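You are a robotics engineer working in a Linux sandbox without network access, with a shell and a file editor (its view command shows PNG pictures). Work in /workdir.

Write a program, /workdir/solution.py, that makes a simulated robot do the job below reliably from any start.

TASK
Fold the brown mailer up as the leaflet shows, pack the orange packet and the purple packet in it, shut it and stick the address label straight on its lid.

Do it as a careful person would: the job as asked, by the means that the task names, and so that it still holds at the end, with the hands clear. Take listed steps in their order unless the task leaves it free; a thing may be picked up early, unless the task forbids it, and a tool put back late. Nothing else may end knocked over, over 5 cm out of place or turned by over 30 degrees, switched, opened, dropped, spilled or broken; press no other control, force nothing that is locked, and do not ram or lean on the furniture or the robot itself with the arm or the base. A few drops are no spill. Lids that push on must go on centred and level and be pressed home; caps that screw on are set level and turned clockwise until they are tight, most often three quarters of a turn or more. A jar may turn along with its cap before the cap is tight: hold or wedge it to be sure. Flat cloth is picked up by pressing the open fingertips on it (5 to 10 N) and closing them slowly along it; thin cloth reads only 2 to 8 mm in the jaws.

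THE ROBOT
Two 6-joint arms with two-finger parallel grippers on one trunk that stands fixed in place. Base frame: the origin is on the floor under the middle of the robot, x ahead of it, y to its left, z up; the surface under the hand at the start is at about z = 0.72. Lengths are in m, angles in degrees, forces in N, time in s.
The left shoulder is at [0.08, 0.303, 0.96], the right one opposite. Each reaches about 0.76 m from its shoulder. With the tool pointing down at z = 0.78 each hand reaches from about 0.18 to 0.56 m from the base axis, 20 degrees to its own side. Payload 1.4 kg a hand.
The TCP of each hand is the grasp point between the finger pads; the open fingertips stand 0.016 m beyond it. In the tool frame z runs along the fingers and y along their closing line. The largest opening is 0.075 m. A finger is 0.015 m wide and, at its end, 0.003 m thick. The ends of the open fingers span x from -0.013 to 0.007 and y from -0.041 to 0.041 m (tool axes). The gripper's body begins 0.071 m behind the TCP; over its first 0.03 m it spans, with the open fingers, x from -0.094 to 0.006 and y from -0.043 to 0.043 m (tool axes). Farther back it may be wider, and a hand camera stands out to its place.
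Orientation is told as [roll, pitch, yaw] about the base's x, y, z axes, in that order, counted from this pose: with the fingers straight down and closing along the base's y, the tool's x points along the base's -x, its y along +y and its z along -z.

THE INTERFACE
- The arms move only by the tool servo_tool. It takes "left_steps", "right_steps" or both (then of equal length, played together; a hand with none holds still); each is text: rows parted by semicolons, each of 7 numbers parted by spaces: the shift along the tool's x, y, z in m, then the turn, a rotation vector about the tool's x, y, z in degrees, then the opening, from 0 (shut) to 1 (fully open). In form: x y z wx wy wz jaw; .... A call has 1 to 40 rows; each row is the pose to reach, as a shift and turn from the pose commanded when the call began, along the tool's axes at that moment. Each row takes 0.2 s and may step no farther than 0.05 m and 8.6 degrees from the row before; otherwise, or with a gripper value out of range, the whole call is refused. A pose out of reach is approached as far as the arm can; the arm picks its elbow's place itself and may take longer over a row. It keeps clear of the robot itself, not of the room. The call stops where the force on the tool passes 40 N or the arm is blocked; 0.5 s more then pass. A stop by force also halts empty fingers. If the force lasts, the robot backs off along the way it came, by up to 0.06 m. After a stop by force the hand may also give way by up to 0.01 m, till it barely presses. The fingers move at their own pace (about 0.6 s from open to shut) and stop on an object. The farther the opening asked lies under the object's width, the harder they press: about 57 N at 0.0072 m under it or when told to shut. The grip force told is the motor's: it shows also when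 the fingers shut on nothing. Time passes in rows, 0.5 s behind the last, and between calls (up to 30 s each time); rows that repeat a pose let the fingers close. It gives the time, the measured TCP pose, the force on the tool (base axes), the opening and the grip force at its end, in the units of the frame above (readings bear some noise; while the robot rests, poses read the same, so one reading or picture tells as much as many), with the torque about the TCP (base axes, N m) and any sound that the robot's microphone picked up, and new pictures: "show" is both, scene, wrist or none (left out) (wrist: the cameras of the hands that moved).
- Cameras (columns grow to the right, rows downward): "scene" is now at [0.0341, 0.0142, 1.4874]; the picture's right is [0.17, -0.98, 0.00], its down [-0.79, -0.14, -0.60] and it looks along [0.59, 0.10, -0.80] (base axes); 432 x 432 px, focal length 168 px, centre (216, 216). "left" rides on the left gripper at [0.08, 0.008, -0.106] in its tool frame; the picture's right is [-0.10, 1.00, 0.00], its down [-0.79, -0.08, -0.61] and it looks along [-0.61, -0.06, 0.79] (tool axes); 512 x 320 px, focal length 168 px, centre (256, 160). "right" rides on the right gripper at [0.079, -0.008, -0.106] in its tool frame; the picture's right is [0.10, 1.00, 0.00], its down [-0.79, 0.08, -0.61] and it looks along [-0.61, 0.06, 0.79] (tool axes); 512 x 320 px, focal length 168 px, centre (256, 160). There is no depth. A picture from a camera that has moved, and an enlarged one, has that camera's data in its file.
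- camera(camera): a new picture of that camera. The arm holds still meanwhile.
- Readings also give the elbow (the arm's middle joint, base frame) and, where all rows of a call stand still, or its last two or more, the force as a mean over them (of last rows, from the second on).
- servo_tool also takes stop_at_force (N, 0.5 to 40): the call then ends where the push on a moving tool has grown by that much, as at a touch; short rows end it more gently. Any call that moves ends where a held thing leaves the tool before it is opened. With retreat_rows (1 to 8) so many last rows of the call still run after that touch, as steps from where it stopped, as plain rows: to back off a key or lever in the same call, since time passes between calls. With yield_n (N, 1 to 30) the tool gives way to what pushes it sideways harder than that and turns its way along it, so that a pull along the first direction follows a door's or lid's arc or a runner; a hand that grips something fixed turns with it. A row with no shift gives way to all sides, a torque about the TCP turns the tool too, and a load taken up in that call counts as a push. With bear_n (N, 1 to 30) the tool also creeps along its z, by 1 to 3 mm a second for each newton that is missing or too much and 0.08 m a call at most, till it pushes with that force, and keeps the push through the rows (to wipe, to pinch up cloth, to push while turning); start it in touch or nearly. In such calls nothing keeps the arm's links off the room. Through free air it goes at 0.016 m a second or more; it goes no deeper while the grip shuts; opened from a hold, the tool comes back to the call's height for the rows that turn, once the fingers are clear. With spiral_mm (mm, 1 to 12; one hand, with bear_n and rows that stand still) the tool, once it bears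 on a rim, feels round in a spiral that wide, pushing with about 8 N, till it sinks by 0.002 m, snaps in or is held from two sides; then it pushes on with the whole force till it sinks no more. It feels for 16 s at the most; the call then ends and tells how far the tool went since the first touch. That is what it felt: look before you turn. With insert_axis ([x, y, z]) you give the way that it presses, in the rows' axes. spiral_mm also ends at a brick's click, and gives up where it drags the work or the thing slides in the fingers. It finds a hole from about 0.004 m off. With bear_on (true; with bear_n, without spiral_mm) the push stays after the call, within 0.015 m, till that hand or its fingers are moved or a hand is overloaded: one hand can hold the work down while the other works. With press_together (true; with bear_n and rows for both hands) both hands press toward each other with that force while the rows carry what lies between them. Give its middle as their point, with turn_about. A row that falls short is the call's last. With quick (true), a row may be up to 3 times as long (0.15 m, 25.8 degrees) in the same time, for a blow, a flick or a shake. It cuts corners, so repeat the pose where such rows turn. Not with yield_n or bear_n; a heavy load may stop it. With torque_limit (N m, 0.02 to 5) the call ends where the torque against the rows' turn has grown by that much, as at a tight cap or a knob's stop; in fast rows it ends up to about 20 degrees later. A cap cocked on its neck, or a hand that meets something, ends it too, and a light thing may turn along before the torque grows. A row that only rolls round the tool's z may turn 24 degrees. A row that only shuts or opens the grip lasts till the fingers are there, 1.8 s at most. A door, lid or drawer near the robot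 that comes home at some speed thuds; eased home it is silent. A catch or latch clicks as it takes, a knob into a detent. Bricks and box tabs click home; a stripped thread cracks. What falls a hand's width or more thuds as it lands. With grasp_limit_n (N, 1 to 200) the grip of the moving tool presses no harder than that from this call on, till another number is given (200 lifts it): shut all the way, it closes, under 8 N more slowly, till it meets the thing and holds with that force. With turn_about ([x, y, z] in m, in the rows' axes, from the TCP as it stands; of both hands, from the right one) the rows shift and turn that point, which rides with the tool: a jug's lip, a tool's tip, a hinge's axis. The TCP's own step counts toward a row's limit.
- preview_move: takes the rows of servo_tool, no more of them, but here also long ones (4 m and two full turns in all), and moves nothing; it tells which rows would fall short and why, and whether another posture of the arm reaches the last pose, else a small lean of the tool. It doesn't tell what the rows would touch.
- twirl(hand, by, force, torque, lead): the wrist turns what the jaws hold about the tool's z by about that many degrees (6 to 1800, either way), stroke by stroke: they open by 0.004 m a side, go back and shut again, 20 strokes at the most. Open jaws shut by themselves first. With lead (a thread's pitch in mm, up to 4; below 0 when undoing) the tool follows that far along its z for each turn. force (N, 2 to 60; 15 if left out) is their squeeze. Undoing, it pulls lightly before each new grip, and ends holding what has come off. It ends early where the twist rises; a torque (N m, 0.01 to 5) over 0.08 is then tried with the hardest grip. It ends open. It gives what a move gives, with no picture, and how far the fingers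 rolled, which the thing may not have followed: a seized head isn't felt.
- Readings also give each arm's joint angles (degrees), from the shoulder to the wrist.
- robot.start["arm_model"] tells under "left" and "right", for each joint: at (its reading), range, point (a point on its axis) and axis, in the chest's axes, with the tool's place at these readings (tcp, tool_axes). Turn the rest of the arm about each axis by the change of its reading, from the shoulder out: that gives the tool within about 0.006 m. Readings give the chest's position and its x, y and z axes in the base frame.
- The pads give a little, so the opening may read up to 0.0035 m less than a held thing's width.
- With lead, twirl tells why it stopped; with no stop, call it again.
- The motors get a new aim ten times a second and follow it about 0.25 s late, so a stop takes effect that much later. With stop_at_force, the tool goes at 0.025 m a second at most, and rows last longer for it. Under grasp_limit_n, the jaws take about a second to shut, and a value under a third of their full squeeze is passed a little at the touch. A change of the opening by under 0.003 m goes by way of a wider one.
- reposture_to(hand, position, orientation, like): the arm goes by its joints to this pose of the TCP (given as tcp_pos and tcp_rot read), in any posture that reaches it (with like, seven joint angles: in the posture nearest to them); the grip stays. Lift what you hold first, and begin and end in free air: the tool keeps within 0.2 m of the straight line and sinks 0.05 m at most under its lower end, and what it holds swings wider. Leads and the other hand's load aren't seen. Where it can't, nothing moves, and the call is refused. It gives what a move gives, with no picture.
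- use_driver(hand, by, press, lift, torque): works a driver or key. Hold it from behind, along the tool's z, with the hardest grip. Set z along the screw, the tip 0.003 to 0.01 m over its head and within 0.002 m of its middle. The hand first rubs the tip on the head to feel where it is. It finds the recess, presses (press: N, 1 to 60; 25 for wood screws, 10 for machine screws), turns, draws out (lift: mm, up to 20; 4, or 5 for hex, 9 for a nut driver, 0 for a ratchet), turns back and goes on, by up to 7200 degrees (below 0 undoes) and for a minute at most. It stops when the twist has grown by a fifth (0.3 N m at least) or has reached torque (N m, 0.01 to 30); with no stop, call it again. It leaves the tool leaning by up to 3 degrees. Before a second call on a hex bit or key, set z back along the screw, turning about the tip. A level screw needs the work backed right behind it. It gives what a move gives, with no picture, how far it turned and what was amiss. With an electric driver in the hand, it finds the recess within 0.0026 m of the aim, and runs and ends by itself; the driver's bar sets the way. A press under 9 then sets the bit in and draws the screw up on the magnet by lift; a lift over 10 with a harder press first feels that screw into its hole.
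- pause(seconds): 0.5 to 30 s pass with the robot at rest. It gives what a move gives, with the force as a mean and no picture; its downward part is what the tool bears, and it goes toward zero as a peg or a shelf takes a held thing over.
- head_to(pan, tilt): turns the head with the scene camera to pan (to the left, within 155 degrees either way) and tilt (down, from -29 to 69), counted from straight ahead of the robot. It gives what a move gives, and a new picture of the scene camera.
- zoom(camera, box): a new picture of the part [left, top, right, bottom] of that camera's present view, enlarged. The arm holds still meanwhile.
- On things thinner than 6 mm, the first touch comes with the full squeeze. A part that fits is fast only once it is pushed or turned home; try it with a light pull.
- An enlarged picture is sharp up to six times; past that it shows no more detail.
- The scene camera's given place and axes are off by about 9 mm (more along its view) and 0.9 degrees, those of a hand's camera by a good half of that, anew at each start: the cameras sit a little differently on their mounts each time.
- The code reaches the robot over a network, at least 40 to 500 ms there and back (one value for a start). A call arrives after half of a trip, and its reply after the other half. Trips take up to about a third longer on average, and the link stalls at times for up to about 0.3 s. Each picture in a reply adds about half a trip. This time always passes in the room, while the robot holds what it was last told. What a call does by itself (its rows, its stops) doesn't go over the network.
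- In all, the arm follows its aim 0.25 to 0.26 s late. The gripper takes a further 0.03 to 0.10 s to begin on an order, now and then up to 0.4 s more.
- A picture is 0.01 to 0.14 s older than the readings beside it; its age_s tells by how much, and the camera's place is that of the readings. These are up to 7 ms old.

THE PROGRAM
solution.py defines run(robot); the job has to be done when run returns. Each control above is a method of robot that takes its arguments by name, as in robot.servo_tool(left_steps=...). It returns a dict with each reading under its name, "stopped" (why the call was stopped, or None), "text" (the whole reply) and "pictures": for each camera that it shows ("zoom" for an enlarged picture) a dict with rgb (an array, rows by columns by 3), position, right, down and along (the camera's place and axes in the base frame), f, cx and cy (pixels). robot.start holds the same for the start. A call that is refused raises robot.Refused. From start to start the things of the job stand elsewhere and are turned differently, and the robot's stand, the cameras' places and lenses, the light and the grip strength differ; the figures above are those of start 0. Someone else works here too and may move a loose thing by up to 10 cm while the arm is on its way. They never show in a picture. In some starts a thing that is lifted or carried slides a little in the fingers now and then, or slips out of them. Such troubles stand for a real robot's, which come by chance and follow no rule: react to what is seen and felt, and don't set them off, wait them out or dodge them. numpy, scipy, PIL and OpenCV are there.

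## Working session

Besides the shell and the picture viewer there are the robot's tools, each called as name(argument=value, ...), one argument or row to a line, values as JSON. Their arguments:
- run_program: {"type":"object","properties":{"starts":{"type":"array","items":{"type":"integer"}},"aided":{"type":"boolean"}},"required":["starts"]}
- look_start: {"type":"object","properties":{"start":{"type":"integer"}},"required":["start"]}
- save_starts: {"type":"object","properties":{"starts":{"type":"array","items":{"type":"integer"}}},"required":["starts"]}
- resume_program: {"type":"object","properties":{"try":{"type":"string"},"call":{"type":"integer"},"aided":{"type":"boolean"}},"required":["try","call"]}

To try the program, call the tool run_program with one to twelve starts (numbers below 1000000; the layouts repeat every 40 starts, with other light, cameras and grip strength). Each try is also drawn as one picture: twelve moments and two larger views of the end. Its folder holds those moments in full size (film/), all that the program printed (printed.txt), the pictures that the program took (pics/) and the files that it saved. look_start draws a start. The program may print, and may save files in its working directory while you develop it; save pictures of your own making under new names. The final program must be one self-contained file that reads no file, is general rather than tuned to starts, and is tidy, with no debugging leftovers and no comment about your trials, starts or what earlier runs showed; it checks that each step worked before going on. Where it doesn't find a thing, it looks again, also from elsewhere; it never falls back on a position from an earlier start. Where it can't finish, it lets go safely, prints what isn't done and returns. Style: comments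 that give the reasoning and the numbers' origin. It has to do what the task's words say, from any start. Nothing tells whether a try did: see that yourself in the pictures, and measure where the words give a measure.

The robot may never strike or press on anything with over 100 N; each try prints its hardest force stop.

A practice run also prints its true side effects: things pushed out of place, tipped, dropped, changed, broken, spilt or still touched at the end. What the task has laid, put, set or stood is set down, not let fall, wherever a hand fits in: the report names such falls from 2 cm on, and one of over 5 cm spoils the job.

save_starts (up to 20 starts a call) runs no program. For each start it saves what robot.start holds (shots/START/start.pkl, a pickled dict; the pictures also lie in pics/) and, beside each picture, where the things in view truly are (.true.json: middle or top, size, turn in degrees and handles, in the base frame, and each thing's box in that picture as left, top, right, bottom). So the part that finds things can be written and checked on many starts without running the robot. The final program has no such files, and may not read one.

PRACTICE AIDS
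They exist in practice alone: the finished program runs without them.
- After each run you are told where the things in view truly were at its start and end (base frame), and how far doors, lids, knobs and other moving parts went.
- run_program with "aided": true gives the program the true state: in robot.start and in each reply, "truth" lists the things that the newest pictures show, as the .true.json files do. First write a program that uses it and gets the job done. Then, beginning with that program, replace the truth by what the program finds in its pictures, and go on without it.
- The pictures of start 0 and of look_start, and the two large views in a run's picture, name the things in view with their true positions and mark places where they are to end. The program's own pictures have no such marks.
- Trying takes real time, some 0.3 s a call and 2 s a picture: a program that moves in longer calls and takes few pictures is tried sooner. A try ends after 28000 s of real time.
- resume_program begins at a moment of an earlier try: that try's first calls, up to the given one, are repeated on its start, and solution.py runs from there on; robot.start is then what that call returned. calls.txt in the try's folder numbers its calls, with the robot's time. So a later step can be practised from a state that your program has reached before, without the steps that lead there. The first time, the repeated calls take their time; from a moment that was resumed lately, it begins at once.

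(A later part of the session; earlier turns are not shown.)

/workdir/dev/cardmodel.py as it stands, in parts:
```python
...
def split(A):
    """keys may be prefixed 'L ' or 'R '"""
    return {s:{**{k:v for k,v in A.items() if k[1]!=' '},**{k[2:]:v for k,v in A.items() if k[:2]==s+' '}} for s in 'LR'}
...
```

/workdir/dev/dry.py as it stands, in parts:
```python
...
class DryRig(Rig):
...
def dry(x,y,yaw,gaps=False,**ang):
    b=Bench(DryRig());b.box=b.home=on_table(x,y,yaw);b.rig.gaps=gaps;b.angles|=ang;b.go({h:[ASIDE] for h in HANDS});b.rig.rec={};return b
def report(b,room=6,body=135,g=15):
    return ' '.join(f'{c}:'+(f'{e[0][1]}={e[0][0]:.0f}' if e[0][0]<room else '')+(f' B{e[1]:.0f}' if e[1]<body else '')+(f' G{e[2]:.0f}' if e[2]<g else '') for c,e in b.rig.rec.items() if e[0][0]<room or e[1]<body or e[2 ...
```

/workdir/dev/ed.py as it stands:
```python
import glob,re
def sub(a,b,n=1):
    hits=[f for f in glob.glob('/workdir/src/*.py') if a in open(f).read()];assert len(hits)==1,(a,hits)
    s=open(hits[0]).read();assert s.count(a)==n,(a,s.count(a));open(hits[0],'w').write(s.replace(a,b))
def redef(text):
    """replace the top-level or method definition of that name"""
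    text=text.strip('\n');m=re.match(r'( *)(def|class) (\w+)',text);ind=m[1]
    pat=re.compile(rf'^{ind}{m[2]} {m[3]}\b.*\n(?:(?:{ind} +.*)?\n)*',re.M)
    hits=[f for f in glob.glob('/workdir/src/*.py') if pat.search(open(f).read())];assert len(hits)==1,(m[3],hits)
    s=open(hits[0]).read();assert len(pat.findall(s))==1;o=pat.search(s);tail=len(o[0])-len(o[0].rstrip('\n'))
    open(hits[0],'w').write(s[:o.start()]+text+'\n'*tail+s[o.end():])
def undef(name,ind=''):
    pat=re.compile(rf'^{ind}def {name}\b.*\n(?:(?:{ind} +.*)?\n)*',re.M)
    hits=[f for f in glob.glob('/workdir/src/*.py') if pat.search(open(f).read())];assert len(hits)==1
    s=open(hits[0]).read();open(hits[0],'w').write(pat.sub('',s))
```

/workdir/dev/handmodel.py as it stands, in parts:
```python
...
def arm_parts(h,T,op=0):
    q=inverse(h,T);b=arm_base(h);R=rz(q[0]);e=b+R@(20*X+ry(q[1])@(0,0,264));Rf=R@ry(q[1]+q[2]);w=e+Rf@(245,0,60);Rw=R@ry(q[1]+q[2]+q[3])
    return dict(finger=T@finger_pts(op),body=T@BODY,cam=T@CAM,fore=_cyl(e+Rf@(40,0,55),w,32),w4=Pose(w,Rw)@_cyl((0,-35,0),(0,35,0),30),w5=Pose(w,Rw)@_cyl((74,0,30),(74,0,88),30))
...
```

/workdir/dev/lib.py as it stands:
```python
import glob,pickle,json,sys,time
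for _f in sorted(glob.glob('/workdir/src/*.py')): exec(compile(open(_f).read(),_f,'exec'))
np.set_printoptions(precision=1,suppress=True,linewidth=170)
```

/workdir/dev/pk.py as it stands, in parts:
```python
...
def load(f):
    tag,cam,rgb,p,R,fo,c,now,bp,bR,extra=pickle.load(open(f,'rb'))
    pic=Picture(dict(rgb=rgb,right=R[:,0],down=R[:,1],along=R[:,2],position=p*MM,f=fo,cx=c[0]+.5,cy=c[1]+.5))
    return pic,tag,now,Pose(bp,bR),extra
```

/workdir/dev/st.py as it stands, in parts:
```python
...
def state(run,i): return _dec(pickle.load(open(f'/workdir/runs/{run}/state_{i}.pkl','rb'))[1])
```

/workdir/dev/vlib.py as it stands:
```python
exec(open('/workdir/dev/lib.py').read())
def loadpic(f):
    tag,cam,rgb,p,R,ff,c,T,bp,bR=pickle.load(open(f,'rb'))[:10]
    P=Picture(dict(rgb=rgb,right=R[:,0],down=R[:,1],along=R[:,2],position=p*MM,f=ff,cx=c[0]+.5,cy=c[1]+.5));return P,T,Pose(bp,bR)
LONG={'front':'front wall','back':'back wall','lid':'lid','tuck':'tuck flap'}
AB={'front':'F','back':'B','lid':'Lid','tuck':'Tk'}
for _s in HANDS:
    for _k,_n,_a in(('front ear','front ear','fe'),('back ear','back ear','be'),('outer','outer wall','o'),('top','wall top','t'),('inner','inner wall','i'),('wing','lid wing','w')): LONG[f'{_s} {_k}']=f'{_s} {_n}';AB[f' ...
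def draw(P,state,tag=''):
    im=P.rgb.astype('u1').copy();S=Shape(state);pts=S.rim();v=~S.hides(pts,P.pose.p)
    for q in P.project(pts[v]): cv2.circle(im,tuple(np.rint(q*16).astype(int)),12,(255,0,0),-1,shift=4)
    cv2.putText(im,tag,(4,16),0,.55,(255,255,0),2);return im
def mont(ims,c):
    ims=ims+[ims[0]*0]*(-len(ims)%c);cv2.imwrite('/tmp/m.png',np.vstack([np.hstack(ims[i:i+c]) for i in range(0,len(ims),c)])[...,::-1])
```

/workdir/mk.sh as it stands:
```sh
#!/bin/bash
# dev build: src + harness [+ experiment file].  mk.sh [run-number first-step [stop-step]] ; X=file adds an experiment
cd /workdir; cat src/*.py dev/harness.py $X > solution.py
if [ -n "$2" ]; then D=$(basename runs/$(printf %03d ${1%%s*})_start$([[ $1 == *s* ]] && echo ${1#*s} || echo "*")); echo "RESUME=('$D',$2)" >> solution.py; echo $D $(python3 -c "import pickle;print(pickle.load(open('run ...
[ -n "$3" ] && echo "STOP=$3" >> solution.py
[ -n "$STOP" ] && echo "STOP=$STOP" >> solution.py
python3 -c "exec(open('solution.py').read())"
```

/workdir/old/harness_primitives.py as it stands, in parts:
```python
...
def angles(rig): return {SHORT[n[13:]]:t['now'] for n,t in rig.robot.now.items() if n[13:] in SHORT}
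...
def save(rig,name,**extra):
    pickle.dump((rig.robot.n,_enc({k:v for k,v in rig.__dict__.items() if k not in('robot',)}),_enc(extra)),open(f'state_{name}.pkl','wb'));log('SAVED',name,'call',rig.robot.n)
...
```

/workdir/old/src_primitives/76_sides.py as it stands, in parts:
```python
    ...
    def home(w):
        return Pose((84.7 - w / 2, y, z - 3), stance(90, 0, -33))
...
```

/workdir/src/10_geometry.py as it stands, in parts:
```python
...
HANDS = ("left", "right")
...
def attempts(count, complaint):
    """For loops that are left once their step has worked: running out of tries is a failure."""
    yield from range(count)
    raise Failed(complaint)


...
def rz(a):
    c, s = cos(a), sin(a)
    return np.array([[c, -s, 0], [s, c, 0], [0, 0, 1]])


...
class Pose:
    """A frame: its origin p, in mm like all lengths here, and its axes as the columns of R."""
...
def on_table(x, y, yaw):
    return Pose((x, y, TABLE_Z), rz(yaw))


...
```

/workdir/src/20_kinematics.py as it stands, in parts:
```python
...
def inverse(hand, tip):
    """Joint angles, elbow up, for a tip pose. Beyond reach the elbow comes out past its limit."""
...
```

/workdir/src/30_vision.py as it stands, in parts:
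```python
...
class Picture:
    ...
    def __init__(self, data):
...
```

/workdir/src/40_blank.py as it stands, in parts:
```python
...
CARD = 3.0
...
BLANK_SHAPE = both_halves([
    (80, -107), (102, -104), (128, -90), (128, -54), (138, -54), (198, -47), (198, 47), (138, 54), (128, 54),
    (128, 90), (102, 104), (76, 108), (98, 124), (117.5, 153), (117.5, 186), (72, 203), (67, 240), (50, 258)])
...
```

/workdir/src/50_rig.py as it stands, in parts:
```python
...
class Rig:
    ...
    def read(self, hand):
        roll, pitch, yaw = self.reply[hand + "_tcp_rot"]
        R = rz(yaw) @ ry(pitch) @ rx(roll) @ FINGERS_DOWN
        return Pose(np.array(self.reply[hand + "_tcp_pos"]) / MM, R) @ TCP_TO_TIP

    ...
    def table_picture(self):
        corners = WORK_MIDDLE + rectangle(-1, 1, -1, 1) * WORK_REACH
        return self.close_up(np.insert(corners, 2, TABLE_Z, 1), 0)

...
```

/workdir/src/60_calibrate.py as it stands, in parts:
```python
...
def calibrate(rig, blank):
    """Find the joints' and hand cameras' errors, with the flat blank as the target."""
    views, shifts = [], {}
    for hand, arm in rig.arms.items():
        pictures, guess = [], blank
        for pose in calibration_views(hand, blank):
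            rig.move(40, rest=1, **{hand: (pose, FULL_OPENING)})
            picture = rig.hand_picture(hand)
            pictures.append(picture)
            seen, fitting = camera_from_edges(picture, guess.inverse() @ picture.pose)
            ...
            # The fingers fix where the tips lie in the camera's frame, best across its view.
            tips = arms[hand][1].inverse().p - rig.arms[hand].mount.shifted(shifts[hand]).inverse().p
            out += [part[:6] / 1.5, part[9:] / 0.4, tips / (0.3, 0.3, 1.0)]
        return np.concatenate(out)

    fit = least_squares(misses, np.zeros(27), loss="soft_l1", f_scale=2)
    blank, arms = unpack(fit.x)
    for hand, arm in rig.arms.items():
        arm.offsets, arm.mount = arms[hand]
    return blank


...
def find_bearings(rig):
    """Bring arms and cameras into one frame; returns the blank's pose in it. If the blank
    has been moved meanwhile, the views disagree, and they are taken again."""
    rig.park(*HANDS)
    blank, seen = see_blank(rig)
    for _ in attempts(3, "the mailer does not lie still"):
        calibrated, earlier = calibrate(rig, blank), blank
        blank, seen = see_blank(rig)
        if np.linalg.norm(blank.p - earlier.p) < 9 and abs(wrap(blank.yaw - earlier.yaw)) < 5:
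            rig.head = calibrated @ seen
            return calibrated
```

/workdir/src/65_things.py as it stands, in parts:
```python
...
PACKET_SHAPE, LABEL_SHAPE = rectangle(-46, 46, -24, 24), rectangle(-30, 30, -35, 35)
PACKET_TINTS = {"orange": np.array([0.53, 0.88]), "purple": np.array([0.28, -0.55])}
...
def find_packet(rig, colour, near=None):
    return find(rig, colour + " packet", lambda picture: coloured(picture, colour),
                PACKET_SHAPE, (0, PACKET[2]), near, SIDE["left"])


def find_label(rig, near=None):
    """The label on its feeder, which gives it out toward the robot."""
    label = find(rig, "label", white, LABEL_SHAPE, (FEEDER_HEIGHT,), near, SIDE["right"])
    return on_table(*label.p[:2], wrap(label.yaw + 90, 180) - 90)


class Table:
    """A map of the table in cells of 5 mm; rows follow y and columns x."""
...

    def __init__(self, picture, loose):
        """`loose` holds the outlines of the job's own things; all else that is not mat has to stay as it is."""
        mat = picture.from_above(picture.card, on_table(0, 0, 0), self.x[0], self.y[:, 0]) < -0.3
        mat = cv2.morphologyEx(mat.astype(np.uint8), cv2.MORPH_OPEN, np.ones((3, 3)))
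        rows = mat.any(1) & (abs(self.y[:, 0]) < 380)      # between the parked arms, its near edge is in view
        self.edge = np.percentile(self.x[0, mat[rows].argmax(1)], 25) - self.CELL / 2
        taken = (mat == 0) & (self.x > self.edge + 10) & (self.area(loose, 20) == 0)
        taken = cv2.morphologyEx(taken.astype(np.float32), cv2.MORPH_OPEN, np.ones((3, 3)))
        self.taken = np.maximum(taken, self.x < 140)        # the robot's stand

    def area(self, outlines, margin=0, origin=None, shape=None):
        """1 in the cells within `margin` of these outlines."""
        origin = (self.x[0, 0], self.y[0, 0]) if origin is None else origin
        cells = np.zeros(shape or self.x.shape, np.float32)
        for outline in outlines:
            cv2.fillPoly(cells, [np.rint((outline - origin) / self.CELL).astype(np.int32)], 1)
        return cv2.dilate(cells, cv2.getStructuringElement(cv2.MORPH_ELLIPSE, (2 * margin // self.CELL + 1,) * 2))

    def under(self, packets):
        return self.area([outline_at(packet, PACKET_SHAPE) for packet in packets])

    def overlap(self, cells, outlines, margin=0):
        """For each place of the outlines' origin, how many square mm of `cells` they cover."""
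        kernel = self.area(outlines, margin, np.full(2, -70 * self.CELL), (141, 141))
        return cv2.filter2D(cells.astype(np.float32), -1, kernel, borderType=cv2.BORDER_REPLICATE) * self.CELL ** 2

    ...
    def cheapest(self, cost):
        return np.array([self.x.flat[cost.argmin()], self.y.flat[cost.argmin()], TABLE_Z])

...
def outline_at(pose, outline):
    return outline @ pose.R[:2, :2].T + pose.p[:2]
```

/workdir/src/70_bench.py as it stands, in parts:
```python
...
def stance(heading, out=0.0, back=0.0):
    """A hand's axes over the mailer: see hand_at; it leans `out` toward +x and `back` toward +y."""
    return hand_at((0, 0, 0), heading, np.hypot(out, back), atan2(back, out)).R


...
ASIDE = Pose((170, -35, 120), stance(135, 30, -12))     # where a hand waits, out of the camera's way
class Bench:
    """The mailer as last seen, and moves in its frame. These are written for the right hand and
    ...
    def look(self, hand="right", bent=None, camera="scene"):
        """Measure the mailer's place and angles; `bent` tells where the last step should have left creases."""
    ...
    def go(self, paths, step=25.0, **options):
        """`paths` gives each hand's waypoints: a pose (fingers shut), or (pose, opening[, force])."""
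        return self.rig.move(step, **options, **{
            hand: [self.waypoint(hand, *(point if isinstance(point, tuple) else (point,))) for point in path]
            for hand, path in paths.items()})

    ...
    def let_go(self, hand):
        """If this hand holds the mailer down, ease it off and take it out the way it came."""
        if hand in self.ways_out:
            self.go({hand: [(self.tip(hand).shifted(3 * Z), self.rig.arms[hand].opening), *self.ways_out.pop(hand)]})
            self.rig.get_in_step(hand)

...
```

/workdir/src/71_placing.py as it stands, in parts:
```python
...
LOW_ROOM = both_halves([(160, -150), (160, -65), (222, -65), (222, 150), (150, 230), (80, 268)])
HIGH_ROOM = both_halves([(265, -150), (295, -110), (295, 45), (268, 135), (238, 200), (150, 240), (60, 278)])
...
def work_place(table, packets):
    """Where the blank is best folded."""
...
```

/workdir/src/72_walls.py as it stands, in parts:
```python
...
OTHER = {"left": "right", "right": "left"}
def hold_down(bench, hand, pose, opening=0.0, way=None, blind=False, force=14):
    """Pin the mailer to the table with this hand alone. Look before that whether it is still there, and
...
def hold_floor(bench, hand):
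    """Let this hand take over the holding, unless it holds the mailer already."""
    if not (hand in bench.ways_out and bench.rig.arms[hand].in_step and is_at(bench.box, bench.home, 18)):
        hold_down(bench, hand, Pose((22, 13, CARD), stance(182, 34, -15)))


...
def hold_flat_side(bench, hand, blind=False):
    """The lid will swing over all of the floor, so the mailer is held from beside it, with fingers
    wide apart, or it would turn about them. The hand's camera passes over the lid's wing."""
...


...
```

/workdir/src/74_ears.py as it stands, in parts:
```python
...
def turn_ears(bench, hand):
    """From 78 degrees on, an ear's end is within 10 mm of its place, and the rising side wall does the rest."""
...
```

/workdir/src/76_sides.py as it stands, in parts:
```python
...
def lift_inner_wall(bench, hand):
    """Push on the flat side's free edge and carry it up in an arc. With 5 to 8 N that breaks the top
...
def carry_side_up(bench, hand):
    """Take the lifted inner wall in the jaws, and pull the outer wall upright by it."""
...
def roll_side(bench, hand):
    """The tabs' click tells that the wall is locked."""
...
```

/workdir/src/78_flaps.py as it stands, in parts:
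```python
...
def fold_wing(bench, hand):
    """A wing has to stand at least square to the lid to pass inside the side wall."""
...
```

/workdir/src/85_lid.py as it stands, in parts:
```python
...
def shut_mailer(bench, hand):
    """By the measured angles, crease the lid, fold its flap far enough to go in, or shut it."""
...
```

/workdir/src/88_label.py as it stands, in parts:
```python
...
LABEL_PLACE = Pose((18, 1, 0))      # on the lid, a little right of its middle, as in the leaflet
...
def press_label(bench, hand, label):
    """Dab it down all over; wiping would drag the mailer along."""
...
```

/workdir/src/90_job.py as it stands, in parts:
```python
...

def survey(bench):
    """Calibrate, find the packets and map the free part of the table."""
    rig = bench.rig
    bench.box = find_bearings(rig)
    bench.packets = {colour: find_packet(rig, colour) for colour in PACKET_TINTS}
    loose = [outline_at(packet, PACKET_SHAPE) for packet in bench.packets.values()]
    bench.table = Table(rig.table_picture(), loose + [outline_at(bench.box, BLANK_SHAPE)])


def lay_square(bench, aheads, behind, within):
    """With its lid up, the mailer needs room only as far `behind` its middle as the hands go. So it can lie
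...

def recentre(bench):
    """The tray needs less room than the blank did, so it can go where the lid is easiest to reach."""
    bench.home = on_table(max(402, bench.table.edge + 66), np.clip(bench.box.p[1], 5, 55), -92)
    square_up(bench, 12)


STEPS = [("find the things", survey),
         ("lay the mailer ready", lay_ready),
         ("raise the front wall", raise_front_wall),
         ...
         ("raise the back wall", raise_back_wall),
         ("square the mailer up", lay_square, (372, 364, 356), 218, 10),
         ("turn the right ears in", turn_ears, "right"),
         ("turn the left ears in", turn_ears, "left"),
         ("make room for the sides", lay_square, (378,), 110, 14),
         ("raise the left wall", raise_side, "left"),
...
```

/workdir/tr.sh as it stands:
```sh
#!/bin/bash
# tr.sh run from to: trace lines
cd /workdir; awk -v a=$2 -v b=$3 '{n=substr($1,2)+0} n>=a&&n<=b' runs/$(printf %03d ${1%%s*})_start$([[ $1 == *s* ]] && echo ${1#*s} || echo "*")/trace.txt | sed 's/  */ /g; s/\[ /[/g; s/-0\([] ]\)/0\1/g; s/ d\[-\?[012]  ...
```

```bash
cd /workdir && cat > /tmp/a.py <<'E'
import glob,pickle,sys
for d in sys.argv[1:]:
  last=None
  for f in sorted(glob.glob(d+'/s0*.pkl')):
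    tag,cam,rgb,p,R,fo,c,now,bp,bR,extra=pickle.load(open(f,'rb'))
    l=now.get('address label')
    if 'see_label' in tag: break
    if l:
        k=(tuple(l['centre']),l['yaw'],l['tilt'])
        if k!=last: print(d[-8:],'(prev',prev if last else '',')',f[-9:-4],tag,k,bp[:2].round())
        last=k;prev=f[-9:-4]
E
python3 /tmp/a.py runs/151_* runs/150_* runs/149_* | awk '$3!=")"'; grep "^==" runs/151_start276/log.txt; grep leant runs/151*/log.txt
```

```text
start272 (prev s0070 ) s0086 search_blank:2 0.90 ((0.378, -0.369, 0.795), -84.0, 0) [ 414. -108.]
start276 (prev s0168 ) s0187 turn_ears:10 ((0.554, -0.172, 0.753), -99.0, 68) [366.  53.]
start257 (prev s0187 ) s0193 raise_back_wall:10 ((0.293, -0.333, 0.795), -57.0, 0) [281.  37.]
== 0 find the things call 0 t0 
== 1 lay the mailer ready call 34 t42 box [383 123] -95
== 2 raise the front wall call 70 t86 box [378 131] -85
== 3 lift the back wall call 116 t180 box [388 133] -87
== 4 raise the back wall call 132 t218 box [381 136] -87
== 5 square the mailer up call 149 t289 box [378 136] -86
== 6 turn the right ears in call 163 t309 box [361  57] -89
== 7 turn the left ears in call 187 t371 box [366  53] -89
== 8 make room for the sides call 212 t438 box [370  56] -90
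== 9 raise the left wall call 223 t457 box [379  33] -90
== 10 roll the left wall over call 243 t508 box [381  40] -89
== 11 raise the right wall call 259 t552 box [382  40] -89
== 12 roll the right wall over call 279 t602 box [387  34] -89
== 13 square the tray up call 291 t631 box [387  34] -89
== 14 fold the right wing call 302 t648 box [405  33] -92
== 15 fold the left wing call 316 t681 box [405  33] -92
== 16 pack the orange packet call 330 t715 box [406  33] -92
== 17 pack the purple packet call 348 t752 box [400  34] -90
== 18 shut the lid call 366 t790 box [400  34] -90
== 19 stick the label on call 435 t926 box [394  34] -82
runs/151_start297/log.txt:   ! 264 turn_ear:18 the left forearm leant on something, up to 15 N
runs/151_start297/log.txt:   ! 265 turn_ear:18 the left forearm leant on something, up to 5 N
runs/151_start297/log.txt:   ! 439 hold_down:8 the left forearm leant on something, up to 6 N
```

```bash
cd /workdir && for d in runs/1[2-5]*; do s=${d##*start}; s=${s%%_*}; if [[ $s =~ ^[0-9]+$ ]] && { [ $((s%40)) = 36 ] || [ $((s%40)) = 17 ]; }; then echo $d $(grep -E "^== (6|7|18) " $d/log.txt | sed 's/.*box//') $(grep -c leant $d/log.txt); fi; done; ./tr.sh 151s297 260 268; cat dev/handmodel.py; cat dev/st.py; cat > /tmp/a.py <<'E'
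exec(open('/workdir/dev/st.py').read())
from PIL import Image
ims=[]
for r in ('151_start276','151_start297'):
    n,b,la=pickle.load(open(f'/workdir/runs/{r}/state_7.pkl','rb'))
    t=b[2]['table'][2]['taken'];box=Pose(**b[2]['box'][2])
    im=cv2.cvtColor((255-t*120).astype('u1'),cv2.COLOR_GRAY2RGB);im=cv2.resize(im,None,fx=4,fy=4,interpolation=0)
    def px(p): return np.rint((np.array(p)-(60,-620))/5*4+2).astype(np.int32)
    cv2.polylines(im,[px(outline_at(box,np.minimum(HIGH_ROOM,(np.inf,218))))],True,(255,0,0))
    lab=on_table(570-7,-181+9,-98) if '276' in r else on_table(292,-333,-57)
    cv2.polylines(im,[px(outline_at(lab,LABEL_SHAPE))],True,(0,0,255))
    ims.append(np.rot90(im[150:-100])[:,::-1])
Image.fromarray(np.hstack(ims)).save('/tmp/m.png')
E
python3 /tmp/a.py
```

```text
runs/120_start57 0
runs/121_start57 0
runs/122_start57 0
runs/130_start57 0
runs/132_start57 0
runs/133_start97 [370 65] -89 [374 61] -90 [381 66] -88 2
runs/141_start116 [377 41] -89 0
runs/143_start116 [377 46] -89 [373 42] -94 [410 38] -96 0
runs/143_start137 [366 67] -87 [371 63] -88 [410 56] -94 3
runs/150_start257 [374 65] -90 [378 62] -90 [401 57] -91 2
runs/151_start276 [361 57] -89 [366 53] -89 [400 34] -90 0
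runs/151_start297 [368 65] -89 [372 62] -89 [404 57] -92 3
#261 hold_floor:3 |r [23 11 14] e[1 -2 2] F[-1 0 3]
#262 hold_floor:3 d[4 -3 0] |r [26 10 -2] e[-28 26 26] F[5 -6 28]
#265 turn_ear:18 |l [105 81 10] e[1 1 2] F[0 -3 2] H26
#266 turn_ear:19 Lbe=91 |l [84 15 18] e[3 0 -3] F[2 3 -3] H25
#267 turn_ear:20 B=75 Lbe=106 |l [73 17 18] e[2 -1 -1] F[2 0 3] H26
# offline: point clouds of the hand for clearance checks
from scipy.spatial import cKDTree
def _box(lo,hi,s=11):
    g=np.stack(np.meshgrid(*[np.linspace(a,b,max(2,int((b-a)/s)+1)) for a,b in zip(lo,hi)]),-1).reshape(-1,3)
    return g[((g==lo)|(g==hi)).any(1)]
def _cyl(a,b,r):
    a=np.array(a,float);b=np.array(b,float);d=unit(b-a);u=unit(np.cross(d,(.3,.5,.81)));v=np.cross(d,u)
    return np.array([a+(b-a)*t+r*(u*cos(k)+v*sin(k)) for t in np.linspace(0,1,int(np.linalg.norm(b-a)/16)+2) for k in range(0,360,30)]+[a,b])
import functools
@functools.cache
def finger_pts(op):
    P=[]
    for z in np.linspace(0,-80,21):
        x1=np.interp(-z,[0,80],[6,8]);x0=np.interp(-z,[0,42,66,80],[-6,-50,-92,-92]);y0=op/2-z*.05;y1=op/2+np.interp(-z,[0,26,60,80],[3.3,8.6,25,30])
        for x in np.linspace(x0,x1,int((x1-x0)/12)+2):
            for y in(y0,y1,-y0,-y1):P.append((x,y,z))
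    return np.array(P)
BODY=np.vstack([_box((-94,-43,-100),(6,43,-83)),_cyl((-44,0,-100),(-44,0,-205),30),_box((-94,-15,-122),(-70,15,-100))])
CAM=np.vstack([_box((74,-18,-148),(102,18,-120)),_cyl((-14,0,-137),(80,0,-137),5)])
def arm_parts(h,T,op=0):
    q=inverse(h,T);b=arm_base(h);R=rz(q[0]);e=b+R@(20*X+ry(q[1])@(0,0,264));Rf=R@ry(q[1]+q[2]);w=e+Rf@(245,0,60);Rw=R@ry(q[1]+q[2]+q[3])
    return dict(finger=T@finger_pts(op),body=T@BODY,cam=T@CAM,fore=_cyl(e+Rf@(40,0,55),w,32),w4=Pose(w,Rw)@_cyl((0,-35,0),(0,35,0),30),w5=Pose(w,Rw)@_cyl((74,0,30),(74,0,88),30))
def gap(A,B):
    a,b=np.vstack(list(A.values())),np.vstack(list(B.values()));d,j=cKDTree(a).query(b,distance_upper_bound=70);i=d.argmin()
    if not np.isfinite(d[i]): return (70,)
    nm=lambda P,i:list(P)[np.searchsorted(np.cumsum([len(v) for v in P.values()]),i,'right')]
    return d[i],nm(A,j[i]),nm(B,i)
exec(open('/workdir/dev/vlib.py').read())
def _dec(o):
    if isinstance(o,tuple) and len(o)==3 and isinstance(o[0],str) and o[0]=='@':
        x=object.__new__(globals()[o[1]]);x.__dict__=_dec(o[2]);return x
    if isinstance(o,dict): return {k:_dec(v) for k,v in o.items()}
    if isinstance(o,(list,tuple)): return type(o)(map(_dec,o))
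    return o
def state(run,i): return _dec(pickle.load(open(f'/workdir/runs/{run}/state_{i}.pkl','rb'))[1])
```

View /tmp/m.png

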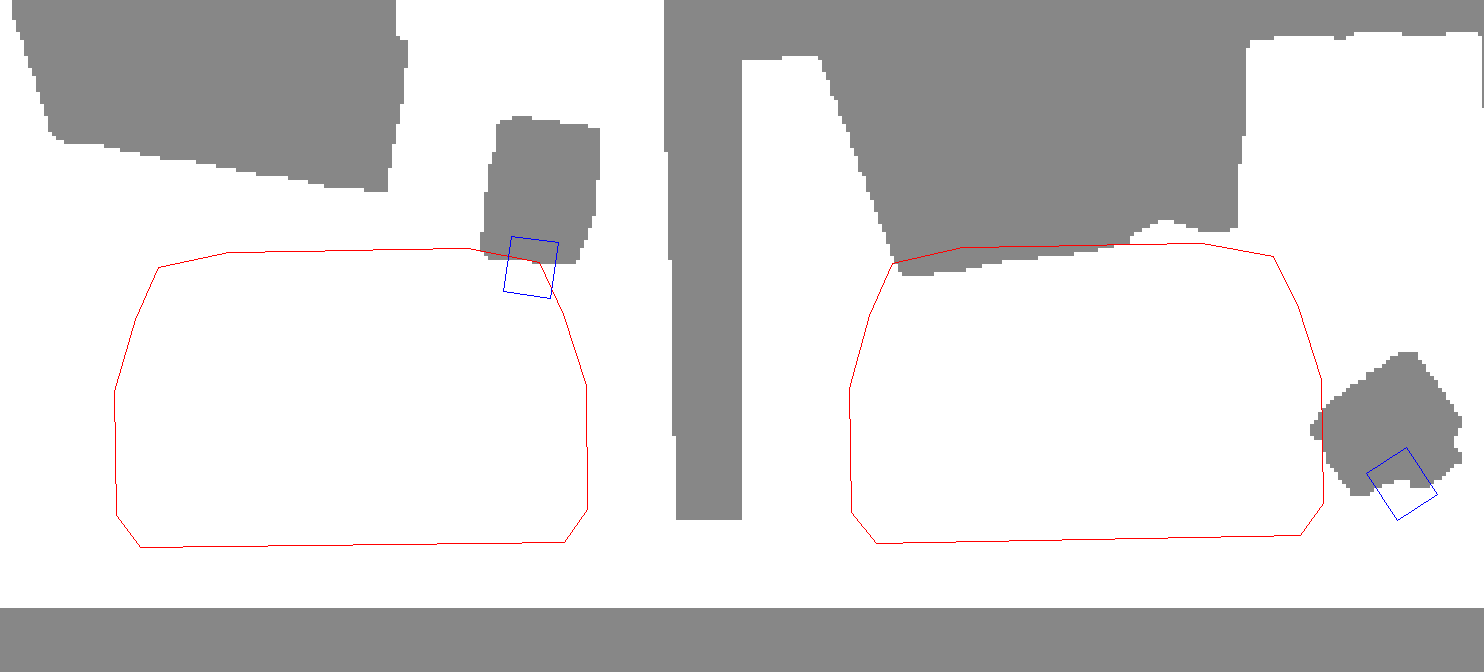

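```bash
cd /workdir && sed -n 30,60p dev/dry.py; cat dev/vlib.py | head -8; cat > /tmp/a.py <<'E'
exec(open('/workdir/dev/st.py').read())
import copy
def square_up(b,w=10): pass
seen={}
for d in sorted(glob.glob('/workdir/runs/1[45]*/state_1.pkl')):
    r=d.split('/')[-2]
    try: s=int(r.split('start')[1])
    except: continue
    lab=None;tb=None
    for f in sorted(glob.glob(f'/workdir/runs/{r}/s00[0-3]*.pkl')):
        now=pickle.load(open(f,'rb'))[7]
        lab=lab or now.get('address label');tb=tb or now.get('brown mailer')
    if lab and tb: seen[s%40]=r,lab,tb
for k,(r,lab,tb) in sorted(seen.items()):
    b=state(r,1);T=lambda m:on_table(m['centre'][0]*1000,m['centre'][1]*1000,m['yaw'])
    L=b.box@T(tb).inverse()@T(lab);out=[]
    for new in (0,1):
        if new: b.table.taken=np.maximum(b.table.taken,b.table.area([outline_at(L,LABEL_SHAPE)],10))
        b.home=work_place(b.table,b.packets.values());o=[b.home]
        if new: b.home=on_table(0,max(b.home.p[1],100),0)
        lay_square(b,(372,364,356),218,10);o.append(b.home)
        if new: b.home=on_table(0,max(b.home.p[1],100),0)
        lay_square(b,(378,),110,10);o.append(b.home)
        dep=[max(cv2.pointPolygonTest(np.minimum(HIGH_ROOM,(np.inf,dd)).astype('f4'),tuple(map(float,p)),True) for p in outline_at(h.inverse()@L,LABEL_SHAPE)) for h,dd in zip(o,(999,218,110))]
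        out.append(' '.join(f'{h.p[0]:.0f},{h.p[1]:.0f}({e:.0f})' for h,e in zip(o,dep)))
    print(k,L.p[:2].round(),out[0],'' if out[0]==out[1] else '-> '+out[1])
E
python3 /tmp/a.py
```

```text
def dry(x,y,yaw,gaps=False,**ang):
    b=Bench(DryRig());b.box=b.home=on_table(x,y,yaw);b.rig.gaps=gaps;b.angles|=ang;b.go({h:[ASIDE] for h in HANDS});b.rig.rec={};return b
def report(b,room=6,body=135,g=15):
    return ' '.join(f'{c}:'+(f'{e[0][1]}={e[0][0]:.0f}' if e[0][0]<room else '')+(f' B{e[1]:.0f}' if e[1]<body else '')+(f' G{e[2]:.0f}' if e[2]<g else '') for c,e in b.rig.rec.items() if e[0][0]<room or e[1]<body or e[2]<g)
exec(open('/workdir/dev/lib.py').read())
def loadpic(f):
    tag,cam,rgb,p,R,ff,c,T,bp,bR=pickle.load(open(f,'rb'))[:10]
    P=Picture(dict(rgb=rgb,right=R[:,0],down=R[:,1],along=R[:,2],position=p*MM,f=ff,cx=c[0]+.5,cy=c[1]+.5));return P,T,Pose(bp,bR)
LONG={'front':'front wall','back':'back wall','lid':'lid','tuck':'tuck flap'}
AB={'front':'F','back':'B','lid':'Lid','tuck':'Tk'}
for _s in HANDS:
    for _k,_n,_a in(('front ear','front ear','fe'),('back ear','back ear','be'),('outer','outer wall','o'),('top','wall top','t'),('inner','inner wall','i'),('wing','lid wing','w')): LONG[f'{_s} {_k}']=f'{_s} {_n}';AB[f'{_s} {_k}']=_s[0].upper()+_a
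0 [ 370. -263.] 370,100(-34) 356,100(-33) 378,100(-33) 
1 [ 458. -373.] 380,5(-59) 356,5(-60) 378,5(-57) -> 380,5(-59) 356,100(-153) 378,100(-152)
2 [ 365. -396.] 380,20(-78) 372,30(-89) 378,30(-89) 
3 [ 461. -427.] 380,25(-129) 372,30(-132) 378,30(-132) -> 380,25(-129) 372,30(-132) 378,100(-202)
4 [ 550. -289.] 380,40(-39) 356,30(-37) 378,30(-46) 
5 [ 331. -335.] 380,55(-50) 372,53(-52) 378,53(-52) -> 380,55(-50) 372,55(-55) 378,55(-55)
6 [ 494. -252.] 380,90(-27) 356,90(-36) 378,90(-32) -> 380,90(-27) 356,100(-46) 378,100(-41)
7 [ 415. -364.] 375,160(-192) 356,160(-193) 378,160(-193) 
8 [ 573. -324.] 380,30(-65) 372,30(-65) 378,30(-76) 
11 [ 327. -272.] 365,80(-13) 372,80(-19) 378,80(-19) -> 365,80(-13) 372,81(-20) 378,81(-20)
16 [ 482. -328.] 365,30(-49) 372,30(-45) 378,30(-50) 
17 [ 306. -325.] 315,65(-50) 356,65(-50) 378,65(-50) -> 315,65(-50) 356,100(-85) 378,100(-85)
19 [ 453. -236.] 395,115(-26) 380,115(-25) 380,107(-18) 
20 [ 541. -353.] 375,0(-44) 356,0(-53) 378,0(-54) -> 375,0(-44) 356,100(-147) 378,100(-146)
21 [ 470. -275.] 380,65(-16) 372,59(-12) 378,56(-9) -> 380,65(-16) 372,62(-15) 378,62(-14)
22 [ 578. -319.] 380,15(-60) 356,15(-66) 378,15(-72) -> 380,15(-60) 356,100(-142) 378,100(-148)
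23 [ 395. -297.] 375,60(-27) 372,60(-29) 378,60(-29) -> 375,60(-27) 372,62(-31) 378,62(-31)
24 [ 349. -410.] 380,30(-101) 372,30(-103) 378,30(-103) 
25 [ 339. -314.] 335,255(-231) 356,255(-231) 378,255(-231) 
26 [ 563. -206.] 380,85(3) 356,30(28) 378,30(-33) -> 380,105(-16) 356,105(-24) 378,30(-33)
27 [ 383. -341.] 365,65(-78) 372,30(-40) 378,30(-40) 
28 [ 436. -288.] 375,50(-6) 356,50(-7) 378,50(-4) -> 375,60(-16) 356,100(-55) 378,100(-54)
29 [ 378. -310.] 370,60(-39) 364,55(-32) 378,55(-32) -> 370,60(-39) 364,55(-33) 378,100(-77)
30 [ 564. -255.] 380,55(-22) 356,30(-6) 378,30(-38) -> 380,55(-22) 356,36(-11) 378,30(-38)
31 [ 468. -469.] 375,25(-167) 356,25(-175) 378,25(-169) -> 375,25(-167) 356,100(-247) 378,100(-241)
32 [ 361. -368.] 380,15(-55) 356,15(-55) 378,15(-55) -> 380,15(-55) 356,100(-140) 378,100(-140)
33 [ 347. -426.] 380,140(-229) 356,140(-237) 378,140(-237) 
34 [ 461. -245.] 380,105(-32) 356,105(-34) 378,105(-30) 
35 [ 411. -407.] 380,20(-99) 372,30(-108) 378,30(-107) 
36 [ 573. -166.] 380,130(-8) 356,48(26) 378,30(-47) -> 380,140(-17) 356,130(-16) 378,30(-47)
37 [ 434. -372.] 380,30(-72) 372,30(-71) 378,30(-71) 
38 [ 460. -271.] 380,105(-48) 364,91(-41) 378,86(-36) -> 380,105(-48) 364,91(-41) 378,87(-38)
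39 [ 549. -347.] 380,10(-52) 372,30(-70) 378,30(-79) 
```

```bash
cd /workdir && python3 - <<'E'
exec(open('dev/ed.py').read())
redef('''
def lay_square(bench, ahead, behind, within):
    """With its lid up, the mailer needs room only as far `behind` its middle as the hands go. So it can lie
    as near the robot's middle as the things around it allow, to suit both hands alike."""
    table, turned = bench.table, Pose(R=rz(-90))
    in_way = sum(table.overlap(cells, [outline_at(turned, np.minimum(room, (np.inf, depth)))])
                 for cells, room, depth in ((table.under(bench.packets.values()), LOW_ROOM, 110),
                                            (table.taken, HIGH_ROOM, behind)))
    # Any nearer, the floor would overhang the table or the elbows would run out of bend at the front ears.
    too_near = table.x < max(table.edge + 46, ahead - 17)
    x, y, _ = table.cheapest(0.1 * in_way + ((table.x - ahead) / 6) ** 2 + ((table.y - 30) / 22) ** 2 + 1e4 * too_near)
    bench.home = on_table(x, y, -90)
    square_up(bench, within)
''')
sub('lay_square, (372, 364, 356), 218, 10)','lay_square, 372, 218, 10)')
sub('lay_square, (378,), 110, 14)','lay_square, 379, 110, 14)')
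redef('''
def survey(bench):
    """Calibrate, find the packets and the label, and map the free part of the table."""
    rig = bench.rig
    bench.box = find_bearings(rig)
    bench.packets = {colour: find_packet(rig, colour) for colour in PACKET_TINTS}
    loose = [outline_at(packet, PACKET_SHAPE) for packet in bench.packets.values()]
    bench.table = Table(rig.table_picture(), loose + [outline_at(bench.box, BLANK_SHAPE)], find_label(rig))
''')
sub('def __init__(self, picture, loose):','def __init__(self, picture, loose, label):')
sub('''        self.taken = np.maximum(taken, self.x < 140)        # the robot's stand
''','''        # The robot's stand reaches to x = 140. The mat shows under the label's end, which a touch would knock off.
        self.taken = np.max([taken, self.x < 140, self.area([outline_at(label, LABEL_SHAPE)], 10)], 0)
''')
E
cat > /tmp/a.py <<'E'
exec(open('/workdir/dev/st.py').read())
def square_up(b,w=10): pass
seen={}
for d in sorted(glob.glob('/workdir/runs/1[45]*/state_9.pkl')):
    r=d.split('/')[-2]
    try: s=int(r.split('start')[1])
    except: continue
    lab=None;tb=None
    for f in sorted(glob.glob(f'/workdir/runs/{r}/s00[0-3]*.pkl')):
        now=pickle.load(open(f,'rb'))[7]
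        lab=lab or now.get('address label');tb=tb or now.get('brown mailer')
    if lab and tb: seen[s%40]=r,lab,tb
for k,(r,lab,tb) in sorted(seen.items()):
    b=state(r,1);T=lambda m:on_table(m['centre'][0]*1000,m['centre'][1]*1000,m['yaw'])
    L=b.box@T(tb).inverse()@T(lab);out=[];p0=b.packets;b=state(r,5)
    for new in (0,1):
        if new:
          b.table.taken=np.maximum(b.table.taken,b.table.area([outline_at(L,LABEL_SHAPE)],10))
          b.home=work_place(b.table,p0.values());o=[b.home]
          lay_square(b,372,218,10);o.append(b.home)
          lay_square(b,379,110,10);o.append(b.home)
        else: o=[state(r,i).home for i in (5,7,9)]
        dep=[max(cv2.pointPolygonTest(np.minimum(HIGH_ROOM,(np.inf,dd)).astype('f4'),tuple(map(float,p)),True) for p in outline_at(h.inverse()@L,LABEL_SHAPE)) for h,dd in zip(o,(999,218,110))]
        out.append(' '.join(f'{h.p[0]:.0f},{h.p[1]:.0f}'+(f'({e:.0f})' if e>-20 else '') for h,e in zip(o,dep)))
    print(k,r[:3],out[0],'' if out[0]==out[1] else '-> '+out[1])
E
python3 /tmp/a.py
```

```text
0 151 370,100 356,100 378,100 -> 370,100 370,100 370,100
1 150 380,5 372,30 372,30 -> 380,5 370,30 380,30
2 150 380,20 372,30 372,30 -> 380,20 370,30 380,30
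3 150 380,25 372,30 372,30 -> 380,25 370,30 380,30
4 149 380,40 372,31 372,30 -> 380,40 370,35 380,30
5 151 380,55 372,53 378,53 -> 380,55 370,55 380,55
6 150 380,90 372,85 372,30(21) -> 380,90 370,85 375,70(-15)
7 150 375,160 372,30 372,30 -> 375,160 370,30 380,30
8 151 380,30 372,30 378,30 -> 380,30 370,30 380,30
11 149 365,80(-13) 372,80(-19) 372,80(-19) -> 365,80(-13) 370,80(-19) 380,80(-19)
16 149 365,30 372,30 372,30 -> 365,30 370,30 380,30
17 151 315,65 356,65 378,65 -> 315,65 355,70 380,75
19 150 395,115 380,115 380,107(-18) -> 395,115 380,110 380,105(-15)
20 149 375,0 372,0 372,0 -> 375,0 370,0 380,0
21 149 380,65(-16) 372,59(-12) 372,51(-6) -> 380,65(-16) 370,60(-13) 380,60(-11)
22 149 380,15 372,15 372,15 -> 380,15 370,5 380,5
23 149 375,60 372,60 372,60 -> 375,60 370,60 380,60
24 149 380,30 372,30 372,30 -> 380,30 370,30 380,30
25 151 335,255 364,91 378,80 -> 335,255 365,80 380,80
26 150 380,85(3) 372,75(10) 372,30 -> 380,105(-16) 370,100(-13) 380,30
27 149 365,65 372,30 372,30 -> 365,65 370,30 380,30
28 149 375,50(-6) 372,46(0) 372,42(5) -> 375,60(-16) 370,60(-14) 380,60(-14)
29 149 370,60 372,60 372,60 -> 370,60 370,60 380,60
30 150 380,55 372,46(-13) 372,30 -> 380,55 370,50(-18) 380,30
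31 149 375,25 372,25 372,25 -> 375,25 370,25 380,25
32 151 380,15 372,25 378,25 -> 380,15 370,25 380,25
33 151 380,140 372,30 378,30 -> 380,140 370,30 380,30
34 150 380,105 372,98 372,92(-17) -> 380,105 370,100 375,95(-20)
35 151 380,20 372,30 378,30 -> 380,20 370,30 380,30
36 151 380,130(-8) 356,48(26) 378,30 -> 380,140(-17) 365,130(-12) 380,30
37 151 380,30 372,30 378,30 -> 380,30 370,30 380,30
38 151 380,105 364,91 378,86 -> 380,105 365,95 375,85
39 151 380,10 372,30 378,30 -> 380,10 370,30 380,30
```

```bash
cd /workdir && cat > /tmp/a.py <<'E'
exec(open('/workdir/dev/dry.py').read())
LAB={6:(495,-254,-83,(380,90),(370,85),(375,70)),19:(464,-233,-91,(395,115),(380,110),(380,105)),26:(558,-204,-104,(380,105),(370,100),(380,30)),36:(570,-181,-98,(380,130),(365,120),(380,20)),28:(436,-288,-80,(375,60),(370,60),(380,60)),34:(462,-234,-81,(380,105),(370,100),(375,95)),0:(372,-267,-81,(370,100),(370,100),(370,100))}
_play=DryRig.play
def play(s,rows,o):
    f=sys._getframe(1)
    while f.f_code.co_name in ('go','move','play','send','follow','settle','<listcomp>','<dictcomp>','let_go','hold_down','press_over','drag'): f=f.f_back
    c=s.tag+f.f_code.co_name
    for row in rows[::2]+rows[-1:]:
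        if 'right' in row:
            P=s.L.inverse()@np.vstack(list(arm_parts('right',*row['right']).values()))
            d=np.linalg.norm(np.maximum(np.abs(P-(0,0,75))-(30,35,0),0),axis=1).min()
            s.near[c]=min(s.near.get(c,999),d)
    if f.f_code.co_name=='roll_over': s.clicks+=1
    for row in rows:
        for h,(p,w) in row.items(): s.arms[h].command,s.arms[h].opening=p,w
DryRig.play=play
for k,(x,y,yaw,w,e,sd) in LAB.items():
    b=Bench(DryRig());r=b.rig;r.L=on_table(x,y,yaw);r.near={};r.tag=''
    def at(p,yaw=-90): b.box=b.home=on_table(p[0]+6,p[1],yaw)
    at(w,-85);b.go({h:[ASIDE] for h in HANDS})
    hold_down(b,'right',Pose((46,48,CARD),stance(180,40,-1)),64)
    hold_down(b,'right',Pose((48,76,CARD),stance(180,32,-4)));b.let_go('right');hold_flat_side(b,'right');b.let_go('right')
    b.angles|=dict(front=88,back=87);b.home=on_table(*e,-90);r.tag='a';square_up(b,0);r.tag=''
    at(e);turn_ears(b,'right');turn_ears(b,'left');b.home=on_table(*sd,-90);r.tag='b';square_up(b,0);r.tag='';at(sd)
    for h in HANDS:
        hold_floor(b,OTHER[h]);lift_inner_wall(b,h);carry_side_up(b,h);b.look(h,{"outer": 48, "top": 36, "inner": 3});b.angles['back']=80;roll_side(b,h)
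    b.home=on_table(402,np.clip(sd[1],5,55),-92);r.tag='c';square_up(b,0);r.tag=''
    for h in HANDS: fold_wing(b,h)
    shut_mailer(b,'right');b.home=on_table(400,-25,-64);r.tag='d';square_up(b,0);r.tag=''
    press_label(b,'right',LABEL_PLACE)
    print(k,{c:round(d) for c,d in r.near.items() if d<45})
E
python3 /tmp/a.py
```

```text
6 {'<module>': 40, 'hold_flat_side': 40, 'turn_ear': 44, 'bend_wing': 27, 'dsquare_up': 44}
19 {'<module>': 31, 'hold_flat_side': 31, 'turn_ear': 41, 'bend_wing': 6, 'dsquare_up': 42, 'press_label': 44}
26 {'turn_ear': 32, 'bend_wing': 44}
36 {'turn_ear': 35, 'bend_wing': 42}
28 {'<module>': 33, 'hold_flat_side': 32, 'turn_ear': 45, 'bend_wing': 39, 'dsquare_up': 42}
34 {'<module>': 28, 'hold_flat_side': 27, 'turn_ear': 39, 'bend_wing': 8, 'dsquare_up': 42}
0 {'<module>': 44, 'hold_flat_side': 43, 'bend_wing': 18, 'dsquare_up': 43}
```

```bash
cd /workdir && cat > /tmp/b.py <<'E'
exec(open('/workdir/dev/dry.py').read())
A={'front':88,'back':88}|{f'{h} {k}':v for h in HANDS for k,v in {"front ear": 89, "back ear": 89, "outer": 90, "top": 82, "inner": 98}.items()}
for x,y in product((385,402),(30,55,80,105)):
    b=dry(x,y,-92,True,**A)
    for h in HANDS: fold_wing(b,h)
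    shut_mailer(b,'right')
    print(x,y,report(b,8,140,15))
_play=DryRig.play
L=on_table(464,-233,-91);rec=[]
def play(s,rows,o):
    for row in rows:
        if 'right' in row:
            for n,P in arm_parts('right',*row['right']).items():
                d=np.linalg.norm(np.maximum(np.abs(L.inverse()@P-(0,0,75))-(30,35,0),0),axis=1);rec.append((round(d.min()),n,tuple((b.box.inverse()@P[d.argmin()]).round()),tuple((b.box.inverse()@row['right'][0].p).round())))
    _play(s,rows,o)
DryRig.play=play
b=dry(402,55,-92,**A);fold_wing(b,'right')
for r in sorted(rec)[:12:2]: print(r[0],r[1],np.array(r[2]),np.array(r[3]))
E
python3 /tmp/b.py
```

```text
385 30 bend_wing: G12 crease_lid:r3=8 B125 measure: B125
385 55 bend_wing: G12 crease_lid: B125 measure: B125
385 80 bend_wing: G12 crease_lid: B125 measure: B125
385 105 bend_wing: G12 crease_lid: B125 measure: B125
402 30 bend_wing: G12
402 55 bend_wing: G12
402 80 bend_wing: G12
402 105 bend_wing: G12 fence_in:l3=7 crease_lid:r2=-2 shut_mailer:l3=7
7 cam [255.  39.  82.] [100.  72.  91.]
9 cam [251.  45.  82.] [95. 77. 91.]
15 cam [258.  22.  80.] [104.  59.  92.]
23 cam [249.  18.  86.] [104.  52.  92.]
35 cam [275.  33. 109.] [124.  79.  98.]
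49 cam [288.  23. 122.] [141.  77. 101.]
```

```bash
cd /workdir && python3 - <<'E'
exec(open('dev/ed.py').read())
redef('''
def recentre(bench):
    """The tray goes where the lid is easiest to reach, up to 55 mm left of the robot's middle. The wings
    need only 25 mm less room beside it than the walls did, though, and a near feeder keeps it farther left."""
    y = bench.home.p[1]
    bench.home = on_table(max(402, bench.table.edge + 66), np.clip(y, 5, np.clip(y - 25, 55, 76)), -92)
    square_up(bench, 12)
''')
sub('''        arm.offsets, arm.mount = arms[hand]
    return blank
''','''        arm.offsets, arm.mount = arms[hand]
    return blank if all([view[0] for view in views].count(hand) > 1 for hand in HANDS) else None
''')
sub('''    """Find the joints' and hand cameras' errors, with the flat blank as the target."""''','''    """Find the joints' and hand cameras' errors, with the flat blank as the target. Returns
    its pose as the arms have it, or None if a hand has not made it out at least twice."""''')
sub('''    for _ in attempts(3, "the mailer does not lie still"):
        calibrated''','''    for _ in attempts(3, "the hands' cameras do not get a steady view of the mailer"):
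        calibrated''')
sub('if np.linalg.norm(blank.p - earlier.p) < 9','if calibrated and np.linalg.norm(blank.p - earlier.p) < 9')
E
./mk.sh; awk 'length>120{print FILENAME":"FNR": "$0}' src/*.py
```

```text
(no output)
```

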